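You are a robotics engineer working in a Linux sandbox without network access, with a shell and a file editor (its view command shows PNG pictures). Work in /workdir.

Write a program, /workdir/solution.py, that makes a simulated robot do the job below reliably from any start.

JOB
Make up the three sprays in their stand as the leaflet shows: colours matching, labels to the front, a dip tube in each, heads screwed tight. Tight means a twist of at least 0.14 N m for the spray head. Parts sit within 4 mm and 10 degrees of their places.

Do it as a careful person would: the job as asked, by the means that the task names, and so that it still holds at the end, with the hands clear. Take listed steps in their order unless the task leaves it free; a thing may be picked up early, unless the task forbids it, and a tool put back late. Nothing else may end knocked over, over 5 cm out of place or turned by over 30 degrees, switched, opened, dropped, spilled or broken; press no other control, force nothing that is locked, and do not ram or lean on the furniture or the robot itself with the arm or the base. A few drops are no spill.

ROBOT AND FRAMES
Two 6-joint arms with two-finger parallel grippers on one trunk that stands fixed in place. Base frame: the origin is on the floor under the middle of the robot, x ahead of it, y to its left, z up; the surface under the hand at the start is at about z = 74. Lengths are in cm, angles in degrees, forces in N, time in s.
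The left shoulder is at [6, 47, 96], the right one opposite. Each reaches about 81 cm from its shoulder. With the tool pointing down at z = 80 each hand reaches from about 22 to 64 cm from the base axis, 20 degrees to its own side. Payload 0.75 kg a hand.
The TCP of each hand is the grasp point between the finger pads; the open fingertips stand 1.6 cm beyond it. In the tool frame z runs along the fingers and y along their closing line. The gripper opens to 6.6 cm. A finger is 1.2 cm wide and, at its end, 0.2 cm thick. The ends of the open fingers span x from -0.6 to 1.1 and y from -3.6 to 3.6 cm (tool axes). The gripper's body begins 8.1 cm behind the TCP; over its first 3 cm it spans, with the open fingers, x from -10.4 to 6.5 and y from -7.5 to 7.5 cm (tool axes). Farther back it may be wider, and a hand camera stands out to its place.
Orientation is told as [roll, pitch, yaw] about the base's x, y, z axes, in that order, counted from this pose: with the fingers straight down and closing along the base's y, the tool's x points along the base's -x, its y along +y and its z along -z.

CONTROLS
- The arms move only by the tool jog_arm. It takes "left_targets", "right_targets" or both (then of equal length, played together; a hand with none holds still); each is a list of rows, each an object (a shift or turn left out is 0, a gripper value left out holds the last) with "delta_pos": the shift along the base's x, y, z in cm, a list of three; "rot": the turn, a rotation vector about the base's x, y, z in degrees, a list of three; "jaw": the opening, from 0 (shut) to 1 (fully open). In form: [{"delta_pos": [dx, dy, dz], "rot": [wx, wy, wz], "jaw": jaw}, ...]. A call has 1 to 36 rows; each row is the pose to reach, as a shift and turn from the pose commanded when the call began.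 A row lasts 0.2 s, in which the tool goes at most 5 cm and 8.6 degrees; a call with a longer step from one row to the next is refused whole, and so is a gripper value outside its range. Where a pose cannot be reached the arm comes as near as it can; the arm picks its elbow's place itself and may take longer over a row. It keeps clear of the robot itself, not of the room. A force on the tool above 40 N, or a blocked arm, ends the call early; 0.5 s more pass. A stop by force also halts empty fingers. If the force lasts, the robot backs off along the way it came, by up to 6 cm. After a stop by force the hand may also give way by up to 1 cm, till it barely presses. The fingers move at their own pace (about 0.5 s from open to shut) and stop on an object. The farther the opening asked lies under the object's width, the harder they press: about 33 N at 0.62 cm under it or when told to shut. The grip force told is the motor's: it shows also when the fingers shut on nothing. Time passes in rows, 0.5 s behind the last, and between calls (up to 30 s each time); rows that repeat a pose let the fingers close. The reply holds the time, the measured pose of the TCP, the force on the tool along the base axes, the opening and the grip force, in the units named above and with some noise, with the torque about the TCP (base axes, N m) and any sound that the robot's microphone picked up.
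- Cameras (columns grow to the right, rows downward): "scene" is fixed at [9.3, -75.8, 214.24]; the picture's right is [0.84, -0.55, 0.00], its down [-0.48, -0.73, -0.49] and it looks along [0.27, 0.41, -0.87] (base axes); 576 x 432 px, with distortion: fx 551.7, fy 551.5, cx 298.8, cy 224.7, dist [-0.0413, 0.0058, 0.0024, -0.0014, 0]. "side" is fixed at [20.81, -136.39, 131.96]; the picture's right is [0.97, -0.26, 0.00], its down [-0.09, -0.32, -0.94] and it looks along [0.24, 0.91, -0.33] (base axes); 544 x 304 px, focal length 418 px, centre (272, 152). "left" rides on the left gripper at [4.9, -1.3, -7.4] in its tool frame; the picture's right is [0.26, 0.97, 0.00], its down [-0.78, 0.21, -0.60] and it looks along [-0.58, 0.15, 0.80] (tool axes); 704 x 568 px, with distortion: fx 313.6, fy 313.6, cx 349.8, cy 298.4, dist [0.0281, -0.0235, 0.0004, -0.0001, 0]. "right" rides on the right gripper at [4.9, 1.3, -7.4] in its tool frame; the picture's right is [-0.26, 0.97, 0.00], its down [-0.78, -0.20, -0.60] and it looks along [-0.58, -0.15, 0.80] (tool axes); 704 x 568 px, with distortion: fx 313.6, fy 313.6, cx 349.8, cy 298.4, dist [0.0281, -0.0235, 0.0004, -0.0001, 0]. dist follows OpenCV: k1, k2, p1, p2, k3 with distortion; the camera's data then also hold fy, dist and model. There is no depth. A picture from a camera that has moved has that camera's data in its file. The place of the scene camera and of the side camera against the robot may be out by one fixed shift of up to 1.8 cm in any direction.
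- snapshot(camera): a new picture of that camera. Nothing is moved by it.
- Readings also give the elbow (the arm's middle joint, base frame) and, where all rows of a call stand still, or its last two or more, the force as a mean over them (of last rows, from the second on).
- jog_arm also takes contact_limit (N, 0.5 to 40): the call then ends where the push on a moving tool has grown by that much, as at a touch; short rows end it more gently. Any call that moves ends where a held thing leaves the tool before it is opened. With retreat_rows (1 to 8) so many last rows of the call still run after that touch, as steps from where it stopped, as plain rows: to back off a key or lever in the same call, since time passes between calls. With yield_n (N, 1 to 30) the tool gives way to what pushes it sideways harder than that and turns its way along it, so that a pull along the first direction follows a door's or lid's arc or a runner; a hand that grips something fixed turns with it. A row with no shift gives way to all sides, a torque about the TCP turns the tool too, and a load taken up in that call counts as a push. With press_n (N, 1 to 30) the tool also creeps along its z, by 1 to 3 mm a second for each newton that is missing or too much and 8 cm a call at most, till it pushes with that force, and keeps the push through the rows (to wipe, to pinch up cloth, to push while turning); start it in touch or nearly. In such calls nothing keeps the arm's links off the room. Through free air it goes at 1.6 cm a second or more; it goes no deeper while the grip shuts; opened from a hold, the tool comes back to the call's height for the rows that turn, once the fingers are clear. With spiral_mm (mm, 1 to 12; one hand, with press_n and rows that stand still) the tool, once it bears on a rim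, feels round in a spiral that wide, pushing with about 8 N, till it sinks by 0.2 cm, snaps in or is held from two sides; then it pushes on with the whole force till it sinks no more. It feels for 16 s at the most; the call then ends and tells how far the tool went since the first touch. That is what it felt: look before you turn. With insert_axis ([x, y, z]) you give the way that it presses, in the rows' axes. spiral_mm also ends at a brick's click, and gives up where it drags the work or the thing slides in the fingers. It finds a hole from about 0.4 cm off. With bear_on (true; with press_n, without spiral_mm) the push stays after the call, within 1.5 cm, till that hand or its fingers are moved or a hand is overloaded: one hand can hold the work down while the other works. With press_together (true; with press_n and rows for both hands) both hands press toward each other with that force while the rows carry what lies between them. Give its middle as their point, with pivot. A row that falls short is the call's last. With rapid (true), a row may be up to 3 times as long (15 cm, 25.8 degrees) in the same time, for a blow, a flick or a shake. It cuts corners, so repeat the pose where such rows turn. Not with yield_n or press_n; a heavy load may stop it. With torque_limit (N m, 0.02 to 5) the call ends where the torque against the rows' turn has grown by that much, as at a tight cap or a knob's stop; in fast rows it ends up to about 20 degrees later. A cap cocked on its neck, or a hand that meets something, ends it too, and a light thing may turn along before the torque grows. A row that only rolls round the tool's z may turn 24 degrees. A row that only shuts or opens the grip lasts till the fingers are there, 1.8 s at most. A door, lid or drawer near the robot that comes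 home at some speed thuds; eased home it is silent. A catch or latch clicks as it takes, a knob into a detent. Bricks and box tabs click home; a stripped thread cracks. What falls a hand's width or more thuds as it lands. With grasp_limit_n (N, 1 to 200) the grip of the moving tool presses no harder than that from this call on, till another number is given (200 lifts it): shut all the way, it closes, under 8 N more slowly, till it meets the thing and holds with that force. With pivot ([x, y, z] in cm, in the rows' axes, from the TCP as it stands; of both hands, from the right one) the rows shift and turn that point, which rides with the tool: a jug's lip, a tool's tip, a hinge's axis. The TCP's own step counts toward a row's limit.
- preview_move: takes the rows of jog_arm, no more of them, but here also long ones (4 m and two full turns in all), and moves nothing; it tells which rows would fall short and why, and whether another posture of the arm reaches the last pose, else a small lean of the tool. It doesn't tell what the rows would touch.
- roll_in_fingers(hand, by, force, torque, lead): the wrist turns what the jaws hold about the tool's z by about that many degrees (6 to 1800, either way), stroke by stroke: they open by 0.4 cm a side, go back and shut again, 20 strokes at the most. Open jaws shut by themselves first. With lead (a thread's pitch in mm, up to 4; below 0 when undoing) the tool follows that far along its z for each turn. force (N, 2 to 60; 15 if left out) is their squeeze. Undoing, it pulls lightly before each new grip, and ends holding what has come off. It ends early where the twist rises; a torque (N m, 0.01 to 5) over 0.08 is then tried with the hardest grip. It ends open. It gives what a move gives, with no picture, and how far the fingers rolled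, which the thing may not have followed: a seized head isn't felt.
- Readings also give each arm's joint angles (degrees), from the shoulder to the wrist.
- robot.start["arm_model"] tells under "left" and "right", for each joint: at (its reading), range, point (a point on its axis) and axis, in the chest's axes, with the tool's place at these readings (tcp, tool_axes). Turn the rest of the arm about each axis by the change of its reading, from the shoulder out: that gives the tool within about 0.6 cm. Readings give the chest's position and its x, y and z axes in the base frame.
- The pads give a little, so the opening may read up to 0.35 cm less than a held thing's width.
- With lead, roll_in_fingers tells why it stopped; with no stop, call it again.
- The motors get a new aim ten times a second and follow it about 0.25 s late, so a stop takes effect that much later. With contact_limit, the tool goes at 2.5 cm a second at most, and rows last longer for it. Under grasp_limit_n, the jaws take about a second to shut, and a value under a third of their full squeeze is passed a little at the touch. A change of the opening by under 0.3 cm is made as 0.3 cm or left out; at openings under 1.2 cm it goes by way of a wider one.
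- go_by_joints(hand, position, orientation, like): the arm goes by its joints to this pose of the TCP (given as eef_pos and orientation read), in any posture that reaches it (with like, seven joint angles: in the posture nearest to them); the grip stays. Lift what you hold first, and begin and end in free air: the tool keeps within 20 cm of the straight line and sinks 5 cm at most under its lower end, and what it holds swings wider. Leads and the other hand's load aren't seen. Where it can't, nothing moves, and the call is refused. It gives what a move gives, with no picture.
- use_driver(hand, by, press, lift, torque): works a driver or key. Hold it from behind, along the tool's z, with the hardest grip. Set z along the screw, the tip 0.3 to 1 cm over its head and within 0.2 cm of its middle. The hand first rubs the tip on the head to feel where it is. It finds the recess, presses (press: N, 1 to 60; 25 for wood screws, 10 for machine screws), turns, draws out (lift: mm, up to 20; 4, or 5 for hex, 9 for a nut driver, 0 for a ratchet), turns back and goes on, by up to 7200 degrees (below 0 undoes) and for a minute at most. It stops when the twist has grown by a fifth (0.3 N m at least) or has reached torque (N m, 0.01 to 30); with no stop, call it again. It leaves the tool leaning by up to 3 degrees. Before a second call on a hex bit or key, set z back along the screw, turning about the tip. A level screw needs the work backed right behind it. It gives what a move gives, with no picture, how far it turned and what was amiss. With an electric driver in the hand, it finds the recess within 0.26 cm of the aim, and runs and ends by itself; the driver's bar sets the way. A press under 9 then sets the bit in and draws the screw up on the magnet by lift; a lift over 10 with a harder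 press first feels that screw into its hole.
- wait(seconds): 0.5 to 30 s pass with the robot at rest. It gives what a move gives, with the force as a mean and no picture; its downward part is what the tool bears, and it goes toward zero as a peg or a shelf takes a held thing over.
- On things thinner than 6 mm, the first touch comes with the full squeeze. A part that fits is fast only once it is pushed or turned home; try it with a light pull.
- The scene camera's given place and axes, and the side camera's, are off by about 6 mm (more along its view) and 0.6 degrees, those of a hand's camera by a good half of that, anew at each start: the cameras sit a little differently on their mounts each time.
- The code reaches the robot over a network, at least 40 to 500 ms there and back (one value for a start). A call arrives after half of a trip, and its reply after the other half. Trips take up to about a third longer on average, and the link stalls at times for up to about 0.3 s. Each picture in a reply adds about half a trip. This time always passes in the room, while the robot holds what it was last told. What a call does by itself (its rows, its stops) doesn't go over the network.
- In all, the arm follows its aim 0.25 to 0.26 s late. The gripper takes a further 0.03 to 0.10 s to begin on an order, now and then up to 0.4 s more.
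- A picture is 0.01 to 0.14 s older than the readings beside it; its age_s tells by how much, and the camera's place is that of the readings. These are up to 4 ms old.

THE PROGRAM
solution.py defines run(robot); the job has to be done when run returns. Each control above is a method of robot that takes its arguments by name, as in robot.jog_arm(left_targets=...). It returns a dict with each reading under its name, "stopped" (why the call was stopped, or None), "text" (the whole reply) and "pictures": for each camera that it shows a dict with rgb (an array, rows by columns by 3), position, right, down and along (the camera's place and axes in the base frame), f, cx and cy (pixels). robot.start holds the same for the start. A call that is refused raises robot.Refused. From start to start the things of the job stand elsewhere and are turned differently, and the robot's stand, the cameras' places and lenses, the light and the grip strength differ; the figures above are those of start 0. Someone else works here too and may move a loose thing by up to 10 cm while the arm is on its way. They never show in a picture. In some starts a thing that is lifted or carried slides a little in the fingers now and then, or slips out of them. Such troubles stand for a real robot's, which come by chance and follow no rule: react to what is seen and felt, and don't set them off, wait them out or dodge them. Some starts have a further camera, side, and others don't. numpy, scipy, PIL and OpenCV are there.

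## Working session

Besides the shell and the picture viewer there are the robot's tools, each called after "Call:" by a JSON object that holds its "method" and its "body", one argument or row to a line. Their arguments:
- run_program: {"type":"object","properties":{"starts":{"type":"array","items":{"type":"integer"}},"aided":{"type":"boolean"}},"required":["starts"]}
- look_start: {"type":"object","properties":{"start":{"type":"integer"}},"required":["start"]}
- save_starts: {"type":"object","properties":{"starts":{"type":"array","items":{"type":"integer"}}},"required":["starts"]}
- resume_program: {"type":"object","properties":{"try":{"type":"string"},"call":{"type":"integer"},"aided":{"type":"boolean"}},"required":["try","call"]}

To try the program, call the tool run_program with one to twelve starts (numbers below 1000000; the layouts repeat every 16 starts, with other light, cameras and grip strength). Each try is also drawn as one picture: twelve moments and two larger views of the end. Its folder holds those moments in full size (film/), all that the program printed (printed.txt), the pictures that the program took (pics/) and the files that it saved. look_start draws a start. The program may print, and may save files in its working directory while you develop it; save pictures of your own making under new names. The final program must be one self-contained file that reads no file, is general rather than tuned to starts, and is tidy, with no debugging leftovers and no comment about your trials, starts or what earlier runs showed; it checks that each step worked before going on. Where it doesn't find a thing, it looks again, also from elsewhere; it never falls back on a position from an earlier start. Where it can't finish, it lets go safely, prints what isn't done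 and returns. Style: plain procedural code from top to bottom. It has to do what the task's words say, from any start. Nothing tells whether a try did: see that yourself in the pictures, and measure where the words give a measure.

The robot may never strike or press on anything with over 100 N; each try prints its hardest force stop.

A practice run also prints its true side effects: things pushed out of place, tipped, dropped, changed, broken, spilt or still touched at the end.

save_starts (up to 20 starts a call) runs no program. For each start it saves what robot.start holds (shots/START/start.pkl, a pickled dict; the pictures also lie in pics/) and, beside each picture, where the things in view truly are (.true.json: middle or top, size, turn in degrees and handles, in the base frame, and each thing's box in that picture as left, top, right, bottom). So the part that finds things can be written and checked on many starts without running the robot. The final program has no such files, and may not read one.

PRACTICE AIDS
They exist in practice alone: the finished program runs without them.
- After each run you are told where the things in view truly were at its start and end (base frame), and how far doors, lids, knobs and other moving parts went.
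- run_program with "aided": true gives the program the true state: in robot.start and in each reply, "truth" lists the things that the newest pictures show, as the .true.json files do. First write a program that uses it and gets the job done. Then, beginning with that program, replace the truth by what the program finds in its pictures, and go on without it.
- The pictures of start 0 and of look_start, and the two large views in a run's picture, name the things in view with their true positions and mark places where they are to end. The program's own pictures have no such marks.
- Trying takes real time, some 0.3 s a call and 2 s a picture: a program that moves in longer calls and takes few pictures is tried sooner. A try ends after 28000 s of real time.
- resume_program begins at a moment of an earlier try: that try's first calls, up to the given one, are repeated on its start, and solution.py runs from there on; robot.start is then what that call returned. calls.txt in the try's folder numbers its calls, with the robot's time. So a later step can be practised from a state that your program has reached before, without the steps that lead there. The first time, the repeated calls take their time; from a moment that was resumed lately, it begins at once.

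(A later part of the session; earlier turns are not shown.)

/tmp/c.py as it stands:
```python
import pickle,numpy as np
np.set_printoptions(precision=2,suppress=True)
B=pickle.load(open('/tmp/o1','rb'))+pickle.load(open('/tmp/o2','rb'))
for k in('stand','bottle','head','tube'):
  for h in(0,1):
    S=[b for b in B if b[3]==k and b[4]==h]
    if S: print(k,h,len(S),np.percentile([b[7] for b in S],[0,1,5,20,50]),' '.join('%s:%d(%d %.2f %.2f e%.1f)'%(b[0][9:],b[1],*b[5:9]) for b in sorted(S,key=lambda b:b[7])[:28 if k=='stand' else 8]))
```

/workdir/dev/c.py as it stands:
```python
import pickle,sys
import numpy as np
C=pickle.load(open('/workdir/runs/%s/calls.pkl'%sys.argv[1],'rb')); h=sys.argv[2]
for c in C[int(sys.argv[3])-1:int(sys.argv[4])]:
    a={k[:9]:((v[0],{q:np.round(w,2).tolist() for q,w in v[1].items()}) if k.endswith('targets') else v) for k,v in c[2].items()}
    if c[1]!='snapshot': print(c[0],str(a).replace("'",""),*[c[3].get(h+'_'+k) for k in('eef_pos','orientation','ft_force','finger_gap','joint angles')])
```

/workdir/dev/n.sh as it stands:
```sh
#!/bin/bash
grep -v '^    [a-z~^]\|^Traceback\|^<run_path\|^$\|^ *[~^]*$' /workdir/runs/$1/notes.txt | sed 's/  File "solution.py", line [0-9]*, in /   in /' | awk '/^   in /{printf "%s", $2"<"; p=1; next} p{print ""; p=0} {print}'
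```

Call:
{"method": "run_program", "body": {
  "starts": [177,178,179,180,181,183,184,185,187,188,190,196],
  "aided": true
}}

```text
start 177: the program ran to its end; ended at 1432 s after 989 calls; force stops 0; side effects: none; picture: runs/028_start177/film.png
truly, at the start (base frame, cm): spray stand middle [51.3, -7.5, 76.1], turned -96.0 degrees; refill bottle middle [47.5, 17.6, 81.9], turned -25.0 degrees; dip tube middle [58.0, 31.8, 82.0], turned 85.0 degrees; refill bottle middle [44.2, 32.4, 81.9], turned -28.0 degrees; dip tube middle [57.3, 24.4, 82.0], turned 85.0 degrees; refill bottle middle [52.6, 32.6, 81.9], turned -75.0 degrees; dip tube middle [57.0, 17.1, 82.0], turned 85.0 degrees; spray head middle [45.3, -44.6, 79.7], turned 0.0 degrees; spray head middle [45.3, -29.4, 79.7], turned 0.0 degrees; spray head middle [47.3, -37.0, 79.7], turned 0.0 degrees; spray head board middle [47.2, -37.0, 75.7], turned -90.0 degrees
truly, at the end (base frame, cm): spray stand middle [31.1, -10.1, 76.1], turned -98.0 degrees; refill bottle middle [32.6, 1.0, 82.3], turned -103.0 degrees; dip tube middle [29.8, -21.1, 83.4], turned -99.0 degrees; refill bottle middle [31.1, -10.2, 82.3], turned -103.0 degrees; dip tube middle [65.4, 15.3, 74.8], turned 141.0 degrees; refill bottle middle [29.7, -21.2, 82.3], turned -103.0 degrees; dip tube middle [31.2, -10.2, 83.4], turned 11.0 degrees; spray head middle [32.8, 1.8, 91.3], turned -100.0 degrees; spray head middle [31.3, -9.3, 91.3], turned -98.0 degrees; spray head middle [29.8, -20.3, 91.3], turned -100.0 degrees; spray head board middle [47.1, -37.0, 75.7], turned -90.0 degrees
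c243 t352 TROUBLE STAGED dip tube 2 at [48.8  10.95]
c269 t387 TROUBLE the dip tube 2 is not to be seen
c296 t432 TROUBLE the dip tube 2 is not to be seen
c323 t478 TROUBLE the dip tube 2 is not to be seen
c350 t524 TROUBLE the dip tube 2 is not to be seen
c377 t567 TROUBLE the dip tube 2 is not to be seen
c378 t580 TROUBLE GIVEN UP dip tube 2
c569 t825 TROUBLE STAGED pink head at [ 34.21 -42.6 ]
c717 t1039 TROUBLE STAGED green head at [ 50.69 -12.57]
Not done: the blue bottle has no dip tube.
end t1432 cpu202 calls989 pics258

start 178: the program ran to its end; ended at 1664 s after 1020 calls; force stops 0; side effects: none; picture: runs/028_start178/film.png
truly, at the start (base frame, cm): spray stand middle [41.8, -18.4, 76.1], turned -88.0 degrees; refill bottle middle [32.6, 2.7, 81.9], turned 86.0 degrees; dip tube middle [45.2, 18.4, 82.0], turned 85.0 degrees; refill bottle middle [36.1, 19.5, 81.9], turned 155.0 degrees; dip tube middle [44.6, 10.9, 82.0], turned 85.0 degrees; refill bottle middle [35.5, 11.8, 81.9], turned 0.0 degrees; dip tube middle [44.3, 3.7, 82.0], turned 85.0 degrees; spray head middle [26.7, -62.4, 79.7], turned -32.0 degrees; spray head middle [34.9, -49.5, 79.7], turned -32.0 degrees; spray head middle [32.5, -57.0, 79.7], turned -32.0 degrees; bottle and tube board middle [39.2, 11.5, 77.0], turned -95.0 degrees
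truly, at the end (base frame, cm): spray stand middle [32.8, -14.7, 76.1], turned -58.0 degrees; refill bottle middle [26.9, -5.2, 82.3], turned -64.0 degrees; dip tube middle [32.7, -14.7, 83.4], turned -53.0 degrees; refill bottle middle [32.8, -14.7, 82.3], turned -64.0 degrees; dip tube middle [38.7, -24.2, 83.4], turned 117.0 degrees; refill bottle middle [38.6, -24.2, 82.3], turned -64.0 degrees; dip tube middle [26.9, -5.2, 83.4], turned 148.0 degrees; spray head middle [26.4, -4.4, 91.3], turned -60.0 degrees; spray head middle [32.4, -13.9, 91.3], turned -64.0 degrees; spray head middle [38.2, -23.4, 91.3], turned -63.0 degrees; spray head board middle [32.4, -57.0, 75.7], turned -122.0 degrees; spray leaflet middle [60.9, -56.4, 87.3], turned -91.0 degrees
c259 t437 TROUBLE STAGED dip tube 3 at [48.51 -4.11]
c512 t815 TROUBLE STAGED pink head at [ 40.77 -38.59]
c740 t1177 TROUBLE STAGED green head at [ 35.5  -38.51]
The three sprays are made up.
end t1664 cpu198 calls1020 pics267

start 179: the program ran to its end; ended at 1972 s after 1305 calls; force stops 0; side effects: none; picture: runs/028_start179/film.png
truly, at the start (base frame, cm): spray stand middle [50.1, -2.8, 76.1], turned -87.0 degrees; refill bottle middle [47.3, 18.3, 81.9], turned -62.0 degrees; dip tube middle [50.4, 35.7, 82.0], turned 100.0 degrees; refill bottle middle [29.3, 43.6, 75.9], turned 47.0 degrees; dip tube middle [51.8, 28.3, 82.0], turned 100.0 degrees; refill bottle middle [42.7, 26.8, 81.9], turned 15.0 degrees; dip tube middle [53.3, 21.2, 82.0], turned 100.0 degrees; spray head middle [52.6, -48.5, 79.7], turned 25.0 degrees; spray head middle [46.2, -34.7, 79.7], turned 25.0 degrees; spray head middle [51.2, -40.8, 79.7], turned 25.0 degrees
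truly, at the end (base frame, cm): spray stand middle [33.1, -10.9, 76.1], turned -93.0 degrees; refill bottle middle [33.7, 0.3, 82.3], turned -99.0 degrees; dip tube middle [33.1, -10.9, 83.4], turned -79.0 degrees; refill bottle middle [33.1, -10.9, 82.3], turned -99.0 degrees; dip tube middle [32.5, -22.0, 83.4], turned 72.0 degrees; refill bottle middle [32.5, -22.0, 82.3], turned -99.0 degrees; dip tube middle [18.5, 9.0, 4.8], turned -20.0 degrees; spray head middle [33.9, 1.1, 91.3], turned -103.0 degrees; spray head middle [33.3, -10.0, 91.3], turned -102.0 degrees; spray head middle [32.6, -21.1, 91.3], turned -95.0 degrees; spray head board middle [51.1, -40.8, 75.7], turned -65.0 degrees; bottle and tube board middle [46.5, 27.5, 77.0], turned -80.0 degrees
c293 t443 TROUBLE STAGED dip tube 2 at [29.73  8.46]
c478 t695 TROUBLE the dip tube 2 is not where it was
c509 t740 TROUBLE the dip tube 2 is not where it was
c540 t785 TROUBLE the dip tube 2 is not where it was
c568 t823 TROUBLE the dip tube 2 is not to be seen
c595 t864 TROUBLE the dip tube 2 is not to be seen
c596 t871 TROUBLE GIVEN UP dip tube 2
c638 t933 TROUBLE STAGED pink head at [ 44.15 -16.23]
c787 t1162 TROUBLE STAGED green head at [ 52.35 -20.16]
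Not done: the blue bottle has no dip tube.
end t1972 cpu225 calls1305 pics327

start 180: the program ran to its end; ended at 1468 s after 1001 calls; force stops 0; side effects: none; picture: runs/028_start180/film.png
truly, at the start (base frame, cm): spray stand middle [53.0, 9.2, 76.1], turned 11.0 degrees; refill bottle middle [47.7, 21.5, 81.9], turned 0.0 degrees; dip tube middle [53.9, 38.4, 82.0], turned 90.0 degrees; refill bottle middle [40.7, 40.7, 81.9], turned 88.0 degrees; dip tube middle [53.9, 30.9, 82.0], turned 90.0 degrees; refill bottle middle [47.6, 28.7, 81.9], turned 59.0 degrees; dip tube middle [54.2, 23.7, 82.0], turned 90.0 degrees; spray head middle [51.0, -39.7, 79.7], turned 26.0 degrees; spray head middle [44.4, -26.0, 79.7], turned 26.0 degrees; spray head middle [49.5, -32.0, 79.7], turned 26.0 degrees; bottle and tube board middle [48.5, 31.1, 77.0], turned -90.0 degrees; spray head board middle [49.3, -32.0, 75.7], turned -64.0 degrees
truly, at the end (base frame, cm): spray stand middle [34.8, -5.2, 76.1], turned 95.0 degrees; refill bottle middle [35.7, -16.3, 82.3], turned 89.0 degrees; refill bottle middle [34.8, -5.2, 82.3], turned 89.0 degrees; dip tube middle [35.7, -16.4, 83.4], turned -74.0 degrees; refill bottle middle [33.9, 6.0, 82.3], turned 89.0 degrees; dip tube middle [33.8, 5.9, 83.4], turned -134.0 degrees; spray head middle [35.7, -17.2, 91.3], turned 89.0 degrees; spray head middle [34.8, -6.0, 91.3], turned 92.0 degrees; spray head middle [33.9, 5.1, 91.3], turned 93.0 degrees; spray head board middle [49.3, -32.0, 75.7], turned -64.0 degrees; bottle and tube board middle [48.5, 31.1, 77.0], turned -90.0 degrees
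c325 t513 TROUBLE STAGED dip tube 3 at [45.6   4.86]
c546 t806 TROUBLE STAGED blue head at [48.28 -4.9 ]
c738 t1077 TROUBLE STAGED green head at [ 51.72 -11.19]
The three sprays are made up.
end t1468 cpu231 calls1001 pics253

start 181: the program ran to its end; ended at 889 s after 610 calls; force stops 0; side effects: refill blue on the floor; picture: runs/028_start181/film.png
truly, at the start (base frame, cm): spray stand middle [48.7, -3.9, 76.1], turned -82.0 degrees; refill bottle middle [27.2, 19.2, 75.9], turned -90.0 degrees; dip tube middle [47.2, 33.9, 82.0], turned 100.0 degrees; refill bottle middle [40.4, 36.4, 81.9], turned 161.0 degrees; dip tube middle [48.6, 26.5, 82.0], turned 100.0 degrees; refill bottle middle [42.9, 24.2, 81.9], turned -176.0 degrees; dip tube middle [50.1, 19.4, 82.0], turned 100.0 degrees; spray head middle [50.0, -45.4, 79.7], turned -3.0 degrees; spray head middle [50.9, -30.2, 79.7], turned -3.0 degrees; spray head middle [52.4, -37.9, 79.7], turned -3.0 degrees; bottle and tube board middle [43.3, 25.6, 77.0], turned -80.0 degrees
truly, at the end (base frame, cm): spray stand middle [33.1, -11.7, 76.1], turned -84.0 degrees; refill bottle middle [13.1, 41.5, 1.9], turned 166.0 degrees; dip tube middle [47.2, 33.9, 82.0], turned 100.0 degrees; refill bottle middle [33.1, -11.8, 82.3], turned -84.0 degrees; dip tube middle [48.6, 26.5, 82.0], turned 100.0 degrees; refill bottle middle [34.3, -22.8, 82.3], turned -84.0 degrees; dip tube middle [50.1, 19.4, 82.0], turned 100.0 degrees; spray head middle [50.0, -45.4, 79.7], turned -3.0 degrees; spray head middle [50.9, -30.2, 79.7], turned -3.0 degrees; spray head middle [52.4, -37.9, 79.7], turned -3.0 degrees; spray head board middle [52.3, -37.9, 75.7], turned -93.0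 degrees; bottle and tube board middle [43.3, 25.6, 77.0], turned -80.0 degrees
c30 t70 TROUBLE the stand is not where it was
c99 t176 TROUBLE the fingers did not close on the stand
c337 t511 TROUBLE the blue bottle did not come up with the hand
c364 t544 TROUBLE the blue bottle is not to be seen
c391 t580 TROUBLE the blue bottle is not to be seen
c418 t619 TROUBLE the blue bottle is not to be seen
c445 t657 TROUBLE the blue bottle is not to be seen
c472 t693 TROUBLE the blue bottle is not to be seen
c499 t732 TROUBLE the blue bottle is not to be seen
c526 t771 TROUBLE the blue bottle is not to be seen
c553 t807 TROUBLE the blue bottle is not to be seen
c580 t844 TROUBLE the blue bottle is not to be seen
c607 t881 TROUBLE the blue bottle is not to be seen
Not done: the blue bottle is not in its pocket with its label to the front; the blue bottle has no dip tube; the blue head is not screwed tight; the green bottle has no dip tube; the green head is not screwed tight; the pink bottle has no dip tube; the pink head is not screwed tight.
end t889 cpu128 calls610 pics173

start 183: the program ran to its end; ended at 1435 s after 999 calls; force stops 0; side effects: none; picture: runs/028_start183/film.png
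truly, at the start (base frame, cm): spray stand middle [40.3, -12.7, 76.1], turned -89.0 degrees; refill bottle middle [32.1, 8.6, 81.9], turned 53.0 degrees; dip tube middle [43.3, 24.3, 82.0], turned 91.0 degrees; refill bottle middle [34.2, 24.5, 81.9], turned 161.0 degrees; dip tube middle [43.4, 16.8, 82.0], turned 91.0 degrees; refill bottle middle [34.3, 16.8, 81.9], turned 6.0 degrees; dip tube middle [43.8, 9.6, 82.0], turned 91.0 degrees; spray head middle [35.4, -58.2, 79.7], turned -10.0 degrees; spray head middle [38.1, -43.3, 79.7], turned -10.0 degrees; spray head middle [38.8, -51.1, 79.7], turned -10.0 degrees; bottle and tube board middle [38.1, 16.8, 77.0], turned -89.0 degrees; spray leaflet middle [61.8, -37.3, 87.3], turned -89.0 degrees
truly, at the end (base frame, cm): spray stand middle [32.6, -13.0, 76.1], turned -90.0 degrees; refill bottle middle [32.6, -1.8, 82.3], turned -95.0 degrees; dip tube middle [32.6, -12.8, 83.4], turned -42.0 degrees; refill bottle middle [32.6, -12.9, 82.3], turned -96.0 degrees; dip tube middle [32.7, -24.1, 83.4], turned 86.0 degrees; refill bottle middle [32.6, -24.1, 82.3], turned -96.0 degrees; dip tube middle [32.6, -1.8, 83.4], turned -150.0 degrees; spray head middle [32.6, -1.0, 91.3], turned -91.0 degrees; spray head middle [32.7, -12.0, 91.3], turned -97.0 degrees; spray head middle [32.7, -23.2, 91.3], turned -91.0 degrees; spray head board middle [38.6, -51.0, 75.7], turned -100.0 degrees; spray leaflet middle [61.8, -37.3, 87.3], turned -89.0 degrees; bottle and tube board middle [38.1, 16.8, 77.0], turned -89.0 degrees
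c233 t349 TROUBLE STAGED dip tube 3 at [49.38 -5.9 ]
c489 t678 TROUBLE STAGED pink head at [ 46.4  -31.95]
c636 t891 TROUBLE STAGED green head at [ 43.39 -26.93]
c675 t945 TROUBLE there is no room for the right hand
The three sprays are made up.
end t1435 cpu187 calls999 pics261

start 184: the program ran to its end; ended at 1455 s after 983 calls; force stops 0; side effects: none; picture: runs/028_start184/film.png
truly, at the start (base frame, cm): spray stand middle [51.4, -4.4, 76.1], turned -82.0 degrees; refill bottle middle [45.4, 18.7, 81.9], turned 12.0 degrees; dip tube middle [51.4, 33.4, 82.0], turned 96.0 degrees; refill bottle middle [38.5, 34.8, 81.9], turned -2.0 degrees; dip tube middle [52.2, 25.9, 82.0], turned 96.0 degrees; refill bottle middle [46.5, 31.5, 81.9], turned -68.0 degrees; dip tube middle [53.3, 18.8, 82.0], turned 96.0 degrees; spray head middle [41.9, -43.6, 79.7], turned -16.0 degrees; spray head middle [46.1, -29.0, 79.7], turned -16.0 degrees; spray head middle [45.9, -36.9, 79.7], turned -16.0 degrees
truly, at the end (base frame, cm): spray stand middle [41.2, -8.9, 76.1], turned -47.0 degrees; refill bottle middle [33.6, -0.7, 82.3], turned -53.0 degrees; refill bottle middle [41.1, -8.9, 82.3], turned -53.0 degrees; dip tube middle [48.7, -17.1, 83.4], turned 17.0 degrees; refill bottle middle [48.8, -17.2, 82.3], turned -53.0 degrees; dip tube middle [33.7, -0.8, 83.4], turned 139.0 degrees; spray head middle [33.0, -0.1, 91.3], turned -49.0 degrees; spray head middle [40.6, -8.2, 91.3], turned -55.0 degrees; spray head middle [48.3, -16.5, 91.3], turned -53.0 degrees; spray head board middle [45.7, -36.9, 75.7], turned -106.0 degrees; bottle and tube board middle [46.8, 25.5, 77.0], turned -84.0 degrees
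c231 t362 TROUBLE STAGED dip tube 1 at [42.18  9.29]
c494 t700 TROUBLE STAGED pink head at [ 32.25 -28.89]
c692 t1002 TROUBLE STAGED green head at [ 35.28 -18.43]
The three sprays are made up.
end t1455 cpu180 calls983 pics255

start 185: the program ran to its end; ended at 1868 s after 1092 calls; force stops 0; side effects: none; picture: runs/028_start185/film.png
truly, at the start (base frame, cm): spray stand middle [43.2, -25.0, 76.1], turned 151.0 degrees; refill bottle middle [41.0, 1.8, 81.9], turned 25.0 degrees; dip tube middle [53.8, 16.3, 82.0], turned 85.0 degrees; refill bottle middle [44.8, 30.6, 75.9], turned -8.0 degrees; dip tube middle [53.1, 8.8, 82.0], turned 85.0 degrees; refill bottle middle [31.0, -0.8, 75.9], turned -88.0 degrees; dip tube middle [52.8, 1.6, 82.0], turned 85.0 degrees; spray head middle [37.7, -58.5, 79.7], turned 21.0 degrees; spray head middle [32.2, -44.3, 79.7], turned 21.0 degrees; spray head middle [36.8, -50.7, 79.7], turned 21.0 degrees; bottle and tube board middle [47.8, 9.4, 77.0], turned -95.0 degrees; spray head board middle [36.7, -50.7, 75.7], turned -69.0 degrees; spray leaflet middle [74.4, -53.0, 87.3], turned -100.0 degrees
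truly, at the end (base frame, cm): spray stand middle [39.9, -14.2, 76.1], turned 119.0 degrees; refill bottle middle [45.2, -24.0, 82.3], turned 119.0 degrees; dip tube middle [45.3, -24.0, 83.4], turned 76.0 degrees; refill bottle middle [39.9, -14.3, 82.3], turned 121.0 degrees; dip tube middle [34.3, -4.6, 83.4], turned -166.0 degrees; refill bottle middle [34.3, -4.5, 82.3], turned 121.0 degrees; dip tube middle [39.9, -14.2, 83.4], turned 82.0 degrees; spray head middle [45.6, -25.3, 91.9], turned 47.0 degrees; spray head middle [32.2, -44.3, 79.7], turned 21.0 degrees; spray head middle [36.8, -50.7, 79.7], turned 21.0 degrees; spray head board middle [36.7, -50.8, 75.7], turned -69.0 degrees
c336 t611 TROUBLE STAGED dip tube 2 at [48.84 -9.32]
c362 t652 TROUBLE the dip tube 2 is not to be seen
c665 t1132 TROUBLE STAGED blue head at [ 47.72 -39.52]
c818 t1376 TROUBLE the blue head is not where it was
c846 t1421 TROUBLE the blue head is not to be seen
c873 t1470 TROUBLE the blue head is not to be seen
c900 t1516 TROUBLE the blue head is not to be seen
c927 t1563 TROUBLE the blue head is not to be seen
c954 t1612 TROUBLE the blue head is not to be seen
c981 t1662 TROUBLE the blue head is not to be seen
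c1008 t1710 TROUBLE the blue head is not to be seen
c1035 t1759 TROUBLE the blue head is not to be seen
c1062 t1806 TROUBLE the blue head is not to be seen
c1089 t1855 TROUBLE the blue head is not to be seen
Not done: the blue head is not screwed tight; the green head is not screwed tight; the pink head is not screwed tight.
end t1867 cpu257 calls1092 pics303

start 187: the program ran to its end; ended at 1580 s after 964 calls; force stops 1, the hardest at 40 N; side effects: none; picture: runs/028_start187/film.png
truly, at the start (base frame, cm): spray stand middle [45.7, -6.4, 76.1], turned 38.0 degrees; refill bottle middle [34.1, 15.3, 81.9], turned -40.0 degrees; dip tube middle [40.4, 30.5, 82.0], turned 93.0 degrees; refill bottle middle [29.0, 32.4, 81.9], turned 128.0 degrees; dip tube middle [40.8, 23.0, 82.0], turned 93.0 degrees; refill bottle middle [31.6, 22.7, 81.9], turned 8.0 degrees; dip tube middle [41.4, 15.8, 82.0], turned 93.0 degrees; spray head middle [39.0, -43.2, 79.7], turned -21.0 degrees; spray head middle [44.4, -29.0, 79.7], turned -21.0 degrees; spray head middle [43.5, -36.8, 79.7], turned -21.0 degrees; bottle and tube board middle [35.4, 22.9, 77.0], turned -87.0 degrees; spray head board middle [43.4, -36.8, 75.7], turned -111.0 degrees
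truly, at the end (base frame, cm): spray stand middle [30.6, -13.2, 76.1], turned 81.0 degrees; refill bottle middle [28.8, -24.2, 82.3], turned 75.0 degrees; dip tube middle [30.5, -13.1, 83.4], turned 95.0 degrees; refill bottle middle [30.6, -13.2, 82.3], turned 75.0 degrees; dip tube middle [28.7, -24.3, 83.4], turned -75.0 degrees; refill bottle middle [32.4, -2.1, 82.3], turned 75.0 degrees; dip tube middle [32.5, -2.2, 83.4], turned 29.0 degrees; spray head middle [28.6, -25.0, 91.3], turned 80.0 degrees; spray head middle [30.4, -14.0, 91.3], turned 77.0 degrees; spray head middle [32.3, -3.0, 91.3], turned 80.0 degrees; spray head board middle [43.2, -36.8, 75.7], turned -111.0 degrees; bottle and tube board middle [35.4, 22.9, 77.0], turned -87.0 degrees
c259 t424 TROUBLE STAGED dip tube 3 at [43.48  0.75]
c508 t809 TROUBLE STAGED blue head at [ 31.74 -37.29]
c544 t870 TROUBLE the right hand met something
c705 t1136 TROUBLE STAGED green head at [ 44.61 -16.19]
The three sprays are made up.
end t1580 cpu161 calls964 pics244

start 188: the program ran to its end; ended at 1650 s after 1045 calls; force stops 0; side effects: none; picture: runs/028_start188/film.png
truly, at the start (base frame, cm): spray stand middle [47.4, -6.4, 76.1], turned -94.0 degrees; refill bottle middle [47.0, 16.2, 81.9], turned -116.0 degrees; dip tube middle [53.6, 32.1, 82.0], turned 86.0 degrees; refill bottle middle [40.7, 33.4, 81.9], turned 2.0 degrees; dip tube middle [53.0, 24.6, 82.0], turned 86.0 degrees; refill bottle middle [43.9, 25.3, 81.9], turned 1.0 degrees; dip tube middle [52.8, 17.3, 82.0], turned 86.0 degrees; spray head middle [36.4, -46.1, 79.7], turned -8.0 degrees; spray head middle [38.5, -31.1, 79.7], turned -8.0 degrees; spray head middle [39.4, -38.9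, 79.7], turned -8.0 degrees; spray head board middle [39.3, -38.9, 75.7], turned -98.0 degrees; bottle and tube board middle [47.7, 25.1, 77.0], turned -94.0 degrees
truly, at the end (base frame, cm): spray stand middle [28.8, -9.9, 76.1], turned -97.0 degrees; refill bottle middle [30.1, 1.3, 82.3], turned -102.0 degrees; dip tube middle [27.6, -20.9, 83.4], turned -90.0 degrees; refill bottle middle [28.8, -9.9, 82.3], turned -102.0 degrees; dip tube middle [30.1, 1.4, 83.4], turned -114.0 degrees; refill bottle middle [27.5, -21.0, 82.3], turned -102.0 degrees; dip tube middle [28.9, -9.9, 83.4], turned 121.0 degrees; spray head middle [30.2, 2.1, 91.3], turned -97.0 degrees; spray head middle [28.9, -9.0, 91.3], turned -96.0 degrees; spray head middle [27.7, -20.1, 91.3], turned -98.0 degrees; spray head board middle [38.1, -39.6, 75.7], turned -93.0 degrees; bottle and tube board middle [47.7, 25.1, 77.0], turned -94.0 degrees
c257 t426 TROUBLE STAGED dip tube 2 at [43.99  6.9 ]
c533 t834 TROUBLE STAGED pink head at [ 50.9  -29.51]
c590 t912 TROUBLE the fingers did not close on the pink head
c747 t1169 TROUBLE STAGED green head at [ 42.64 -25.51]
The three sprays are made up.
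end t1650 cpu178 calls1045 pics261

start 190: the program ran to its end; ended at 1472 s after 1048 calls; force stops 1, the hardest at 40 N; side effects: none; picture: runs/028_start190/film.png
truly, at the start (base frame, cm): spray stand middle [45.7, -2.3, 76.1], turned 14.0 degrees; refill bottle middle [35.3, 19.7, 81.9], turned -13.0 degrees; dip tube middle [42.7, 35.7, 82.0], turned 97.0 degrees; refill bottle middle [31.1, 38.4, 81.9], turned -157.0 degrees; dip tube middle [43.6, 28.3, 82.0], turned 97.0 degrees; refill bottle middle [33.1, 31.0, 81.9], turned 98.0 degrees; dip tube middle [44.7, 21.1, 82.0], turned 97.0 degrees; spray head middle [39.6, -39.1, 79.7], turned 18.0 degrees; spray head middle [34.9, -24.6, 79.7], turned 18.0 degrees; spray head middle [39.2, -31.2, 79.7], turned 18.0 degrees; bottle and tube board middle [38.2, 27.8, 77.0], turned -83.0 degrees; spray head board middle [39.0, -31.3, 75.7], turned -72.0 degrees
truly, at the end (base frame, cm): spray stand middle [35.2, -6.4, 76.1], turned -29.0 degrees; refill bottle middle [25.4, -1.0, 82.3], turned -34.0 degrees; dip tube middle [35.2, -6.4, 83.4], turned -73.0 degrees; refill bottle middle [35.2, -6.4, 82.3], turned -34.0 degrees; dip tube middle [45.2, -11.8, 83.4], turned 143.0 degrees; refill bottle middle [45.1, -11.8, 82.3], turned -28.0 degrees; dip tube middle [25.4, -1.0, 83.4], turned 1.0 degrees; spray head middle [24.6, -0.6, 91.3], turned -31.0 degrees; spray head middle [34.5, -5.9, 91.3], turned -35.0 degrees; spray head middle [44.3, -11.5, 91.3], turned -25.0 degrees; spray head board middle [39.0, -31.3, 75.7], turned -72.0 degrees; bottle and tube board middle [38.2, 27.8, 77.0], turned -83.0 degrees
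c233 t346 TROUBLE STAGED dip tube 1 at [49.74 20.24]
c508 t684 TROUBLE STAGED pink head at [ 51.73 -25.93]
c560 t747 TROUBLE the right hand met something
c705 t961 TROUBLE STAGED green head at [ 31.62 -15.87]
c756 t1025 TROUBLE the way is out of the right arm's reach
c785 t1069 TROUBLE the green bottle is not where it was
The three sprays are made up.
end t1472 cpu178 calls1048 pics268

start 196: the program ran to its end; ended at 1529 s after 1005 calls; force stops 0; side effects: none; picture: runs/028_start196/film.png
truly, at the start (base frame, cm): spray stand middle [53.0, 9.2, 76.1], turned 11.0 degrees; refill bottle middle [47.7, 21.5, 81.9], turned 0.0 degrees; dip tube middle [53.9, 38.4, 82.0], turned 90.0 degrees; refill bottle middle [40.7, 40.7, 81.9], turned 88.0 degrees; dip tube middle [53.9, 30.9, 82.0], turned 90.0 degrees; refill bottle middle [47.6, 28.7, 81.9], turned 59.0 degrees; dip tube middle [54.2, 23.7, 82.0], turned 90.0 degrees; spray head middle [51.0, -39.7, 79.7], turned 26.0 degrees; spray head middle [44.4, -26.0, 79.7], turned 26.0 degrees; spray head middle [49.5, -32.0, 79.7], turned 26.0 degrees; bottle and tube board middle [48.5, 31.0, 77.0], turned -90.0 degrees; spray head board middle [49.3, -32.0, 75.7], turned -64.0 degrees
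truly, at the end (base frame, cm): spray stand middle [35.0, -4.6, 76.1], turned 94.0 degrees; refill bottle middle [35.9, -15.8, 82.3], turned 89.0 degrees; dip tube middle [35.1, -4.8, 83.4], turned -47.0 degrees; refill bottle middle [35.0, -4.7, 82.3], turned 94.0 degrees; dip tube middle [36.0, -15.8, 83.4], turned -81.0 degrees; refill bottle middle [34.2, 6.6, 82.3], turned 89.0 degrees; dip tube middle [34.1, 6.6, 83.4], turned -139.0 degrees; spray head middle [35.8, -16.6, 91.3], turned 86.0 degrees; spray head middle [52.7, -7.7, 75.6], turned 13.0 degrees; spray head middle [34.3, 5.7, 91.3], turned 101.0 degrees; spray head board middle [49.2, -32.1, 75.7], turned -64.0 degrees; bottle and tube board middle [48.5, 31.0, 77.0], turned -90.0 degrees
c315 t512 TROUBLE STAGED dip tube 3 at [ 48.22 -10.01]
c341 t546 TROUBLE the dip tube 3 is not to be seen
c569 t867 TROUBLE STAGED blue head at [ 35.96 -30.85]
c754 t1149 TROUBLE STAGED green head at [53.11 -6.07]
c868 t1336 TROUBLE no hand can bring the green head to its place
c894 t1370 TROUBLE no hand can bring the green head to its place
c921 t1409 TROUBLE no hand can bring the green head to its place
c948 t1448 TROUBLE no hand can bring the green head to its place
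c975 t1486 TROUBLE no hand can bring the green head to its place
c976 t1489 TROUBLE GIVEN UP green head
Not done: the green head is not screwed tight.
end t1528 cpu226 calls1005 pics267
```

```bash
cd /workdir; dev/n.sh 028_start181 | cut -c1-200 | grep -vE '^   #' | head -60; dev/n.sh 028_start181 | cut -c1-200 | grep -B14 -A3 'c337' | head -40; python3 dev/c.py 028_start181 left 322 340
```

```text
c27 t35 pull right 1 9 [48.5 -4. ] to [ 34.64 -12.  ] yaw -82 cost 8.6 left 0.0 tilt 30
c30 t70 TROUBLE the stand is not where it was
work<next_step<draw_stand_closer<pull<grasp<aim<
c58 t108 pull right 2 9 [54.96 -1.45] to [46.66 -6.92] yaw -120 cost 21.3 left 0.0 tilt 22
c72 t138 pulled [ 0.22 -0.11  0.  ] [14.2, 11.9, -11.3] 4.95 None
c78 t144 pull right 2 9 [46.27 -6.3 ] to [ 38.48 -20.27] yaw -119 cost 11.1 left 0.0 tilt 0
c86 t153 STOP stopped in row 29 (right hand): the held thing left the tool; the commanded pose is now the measured one
c86 t160 pulled [-0.1  -0.18 -0.  ] [1.1, -0.5, 0.1] 0.0 stopped in row 29 (right hand): the held thing left the tool; the commanded pose is now the measured one
c92 t166 pull right 0 9 [ 38.45 -20.  ] to [ 32.06 -13.28] yaw -80 cost 5.0 left 0.0 tilt 8
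c99 t176 gap 0.0 [-0.17 -0.39 -0.12 -0.25 -0.03 -0.11]
c99 t176 TROUBLE the fingers did not close on the stand
work<next_step<draw_stand_closer<pull<grasp<
c128 t214 pull right 0 9 [ 41.47 -14.38] to [ 34.   -11.43] yaw -77 cost 5.5 left 0.0 tilt 22
c137 t235 pulled [-1.51  1.32  0.  ] [10.8, 0.0, -4.9] 5.13 None
c138 t237 pulled [0.06 0.19 0.  ] [-0.3, -21.8, 9.1] 5.03 None
c144 t243 carry pink bottle left bottle to None [44. -2.] cost 7.8 tilt -22
c171 t282 lowered pink bottle [ 0.64 -0.03  0.24 -0.29  0.13 -0.16] True
        true [44.2, -2.2, 81.1] y75.0 t0 z[74.0, 88.2] | est-true [-0.32 -0.07 -0.16] y0.2 t0.6
c176 t287 placed pink bottle [-0.21  0.16  0.04 -0.33  0.2  -0.01]
        true [44.2, -2.2, 81.1] y75.0 t0 z[74.0, 88.2] | est-true [-0.5  -0.04 -0.01] y0.0 t0.3
c176 t287 carry pink bottle right bottle to stand [11.2  0. ] cost 1.0 tilt 8
c207 t329 lowered pink bottle [ 0.08  0.17 -0.05 -0.07  0.24  0.04] True
        true [34.4, -22.7, 82.3] y-84.0 t1 z[75.2, 89.5] | est-true [-0.36 -0.22  0.09] y-0.1 t0.1
c212 t334 placed pink bottle [-0.07  0.35  0.47  0.05  0.14  0.  ]
        true [34.3, -22.8, 82.3] y-84.0 t0 z[75.2, 89.4] | est-true [-0.32 -0.27  0.05] y0.4 t0.3
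c212 t334 carry green bottle left bottle to stand [0. 0.] cost 5.2 tilt 22
c251 t383 lowered green bottle [-0.73  0.44  0.08  0.04 -0.09 -0.03] True
        true [33.1, -11.9, 82.3] y-84.0 t1 z[75.2, 89.5] | est-true [-0.37 -0.05  0.  ] y0.1 t0.9
c256 t387 placed green bottle [-0.08  0.07 -0.07  0.03 -0.01  0.  ]
        true [33.1, -11.8, 82.3] y-84.0 t0 z[75.2, 89.4] | est-true [-0.38 -0.07  0.03] y-0.1 t0.1
c256 t387 carry blue bottle left body to None [26.5  33.94] cost 23.8 tilt 90
c288 t432 lowered blue bottle [ 0.71  0.02  0.13  0.11  0.19 -0.01] True
        true [30.6, 40.1, 75.9] y150.0 t90 z[73.9, 77.8] | est-true [-0.65  0.03  0.1 ] y0.0 t90.7
c293 t438 placed blue bottle [ 0.04  0.15 -0.17  0.12  0.02  0.02]
        true [30.5, 40.1, 75.9] y150.0 t90 z[73.9, 77.9] | est-true [-0.56  0.07  0.02] y0.2 t90.0
c293 t438 carry blue bottle left bottle to None [28. 22.] cost 10.1 tilt 45
c323 t485 lowered blue bottle [-0.5   0.27  0.59  0.32 -0.45  0.2 ] True
        true [28.7, 22.2, 81.2] y24.0 t6 z[74.0, 88.5] | est-true [-0.35 -0.58  0.1 ] y-23.4 t0.6
c328 t491 placed blue bottle [-0.13  0.15 24.38 -0.12  0.94 -0.01]
        true [28.4, 22.9, 81.1] y24.0 t0 z[74.0, 88.2] | est-true [-0.5   0.06 -0.01] y0.4 t0.2
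c328 t491 carry blue bottle left bottle to stand [-11.2   0. ] cost 0.0 tilt 0
c337 t509 STOP stopped in row 4 (left hand): the held thing left the tool; the commanded pose is now the measured one
c337 t511 TROUBLE the blue bottle did not come up with the hand
work<next_step<carry<pick<
c338 t511 SOUND heard: thud
c364 t544 TROUBLE the blue bottle is not to be seen
work<next_step<
c391 t580 TROUBLE the blue bottle is not to be seen
work<next_step<
c418 t619 TROUBLE the blue bottle is not to be seen
work<next_step<
c445 t657 TROUBLE the blue bottle is not to be seen
work<next_step<
c472 t693 TROUBLE the blue bottle is not to be seen
work<next_step<
c499 t732 TROUBLE the blue bottle is not to be seen
work<next_step<
c526 t771 TROUBLE the blue bottle is not to be seen
work<next_step<
c553 t807 TROUBLE the blue bottle is not to be seen
   #84 c310 r aim<lower<place<place: bb(118 0.56 1.8) dt3(51 0.52 0.6)
   #85 c312 l aim<lower<place<place: s(64 0.72 0.2) bb(45 0.95 1.6)
   #86 c315 r aim<lower<place<place: bb(141 0.95 0.9) dt3(48 0.59 0.9)
   #87 c317 l aim<lower<place<place: s(66 0.94 1.3) bb(44 0.96 0.9)
   #88 c321 r is_in_line<lower<place<place: bb(140 0.91 1.7) dt3(47 0.62 0.4)
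   #89 c323 l is_in_line<lower<place<place: s(70 0.80 0.5) bb(46 0.89 0.9)
c323 t485 lowered blue bottle [-0.5   0.27  0.59  0.32 -0.45  0.2 ] True
        true [28.7, 22.2, 81.2] y24.0 t6 z[74.0, 88.5] | est-true [-0.35 -0.58  0.1 ] y-23.4 t0.6
   #90 c328 l place<place: s(65 0.91 0.5) bb(62 1.00 1.2)
c328 t491 placed blue bottle [-0.13  0.15 24.38 -0.12  0.94 -0.01]
        true [28.4, 22.9, 81.1] y24.0 t0 z[74.0, 88.2] | est-true [-0.5   0.06 -0.01] y0.4 t0.2
c328 t491 carry blue bottle left bottle to stand [-11.2   0. ] cost 0.0 tilt 0
   #91 c332 l aim<grasp<pick: s(95 0.99 0.5) bb(67 1.00 0.6) gb(34 1.00 0.4)
   #92 c335 l aim<grasp<pick: s(99 0.97 1.3) bb(93 0.95 0.5) gb(15 0.98 0.1)
c337 t509 STOP stopped in row 4 (left hand): the held thing left the tool; the commanded pose is now the measured one
c337 t511 TROUBLE the blue bottle did not come up with the hand
work<next_step<carry<pick<
c338 t511 SOUND heard: thud
c364 t544 TROUBLE the blue bottle is not to be seen
322 {seconds: 0.5} [29.02, 23.2, 87.79] [0.4, 43.7, 118.9] [-2.2, 0.8, 16.7] 2.3 [35.2, -6.5, 0.0, 150.5, 103.7, 18.5, 56.2]
324 {left_targ: (1, {delta_pos: [0.48, -0.35, 0.8], rot: [-1.09, -0.64, 0.6]})} [29.0, 23.14, 87.78] [1.3, 43.7, 119.9] [-3.8, 1.1, 9.7] 2.3 [35.2, -6.5, 0.0, 150.4, 103.3, 18.6, 57.3]
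325 {left_targ: (3, {jaw: 1.0}), grasp_lim: 200} [28.9, 23.27, 87.4] [0.5, 42.9, 118.6] [1.1, -1.8, 3.9] 6.56 [35.2, -5.8, 0.0, 150.4, 102.7, 18.5, 56.7]
326 {left_targ: (4, {delta_pos: [-0.79, 2.16, 4.32], rot: [-2.23, -2.11, 0.15]})} [28.11, 25.44, 90.93] [0.6, 44.5, 119.1] [8.5, -7.0, -3.3] 6.56 [30.7, -17.1, 0.0, 152.3, 78.2, 21.7, 80.1]
327 {seconds: 0.5} [28.1, 25.46, 90.93] [0.5, 44.5, 119.0] [8.6, -7.5, -3.8] 6.56 [30.7, -17.2, 0.0, 152.3, 78.0, 21.7, 80.1]
329 {right_tar: (20, {delta_pos: [-8.11, -58.25, 21.28], rot: [-45.43, 49.22, -116.83]})} [28.1, 25.46, 90.93] [0.5, 44.5, 119.0] [8.0, -7.9, -4.1] 6.56 [30.7, -17.2, 0.0, 152.3, 78.0, 21.7, 80.2]
330 {left_targ: (31, {delta_pos: [-0.12, -3.54, 0.4], rot: [-7.3, 61.07, 124.2]})} [27.5, 22.28, 91.73] [-0.1, -2.7, -106.8] [-8.1, 6.6, 0.2] 6.56 [47.5, 0.0, 0.0, 118.6, 2.7, 60.2, -60.6]
331 {seconds: 0.5} [27.53, 22.25, 91.72] [0.0, -2.7, -106.8] [-7.2, 7.1, 0.4] 6.56 [47.5, 0.0, 0.0, 118.5, 2.7, 60.2, -60.6]
333 {left_targ: (2, {delta_pos: [0.1, 0.41, -4.02], rot: [-0.11, 0.3, 0.26]})} [27.91, 22.25, 88.12] [0.6, -3.3, -106.5] [0.7, -1.2, 5.8] 6.56 [46.9, 3.7, 0.0, 121.9, 3.2, 52.2, -61.5]
334 {seconds: 0.5} [27.98, 22.27, 88.07] [0.7, -3.4, -106.5] [1.0, -2.4, 5.7] 6.56 [46.9, 3.9, 0.0, 121.9, 3.2, 52.1, -61.6]
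336 {left_targ: (3, {jaw: 0.0}), grasp_lim: 25} [27.97, 22.27, 87.96] [0.5, -3.3, -106.5] [-0.5, 0.2, 6.8] 2.4 [46.9, 4.0, 0.0, 121.9, 3.2, 52.1, -61.6]
337 {left_targ: (4, {delta_pos: [0.28, -0.34, 6.19], rot: [-2.02, -1.79, -0.11]})} [27.99, 22.29, 92.72] [0.8, -3.5, -106.9] [-3.6, 4.6, -2.2] 0.0 [46.7, -1.0, 0.0, 117.6, 3.0, 61.0, -61.6]
338 {seconds: 0.5} [27.99, 22.29, 92.72] [0.8, -3.5, -106.9] [-3.4, 4.0, -2.5] 0.0 [46.7, -1.0, 0.0, 117.6, 3.0, 61.0, -61.6]
339 {left_targ: (3, {jaw: 1.0}), grasp_lim: 200} [27.98, 22.3, 92.72] [0.7, -3.5, -106.9] [-4.1, 4.2, -2.6] 6.58 [46.7, -1.0, 0.0, 117.6, 3.0, 61.1, -61.6]
340 {left_targ: (8, {delta_pos: [11.03, 21.3, 17.91], rot: [-0.12, -3.08, 18.04]})} [39.56, 43.26, 109.71] [2.2, -3.4, -89.2] [0.1, -0.5, -6.4] 6.58 [4.5, -5.5, 0.0, 89.4, 3.2, 93.7, -84.4]
```

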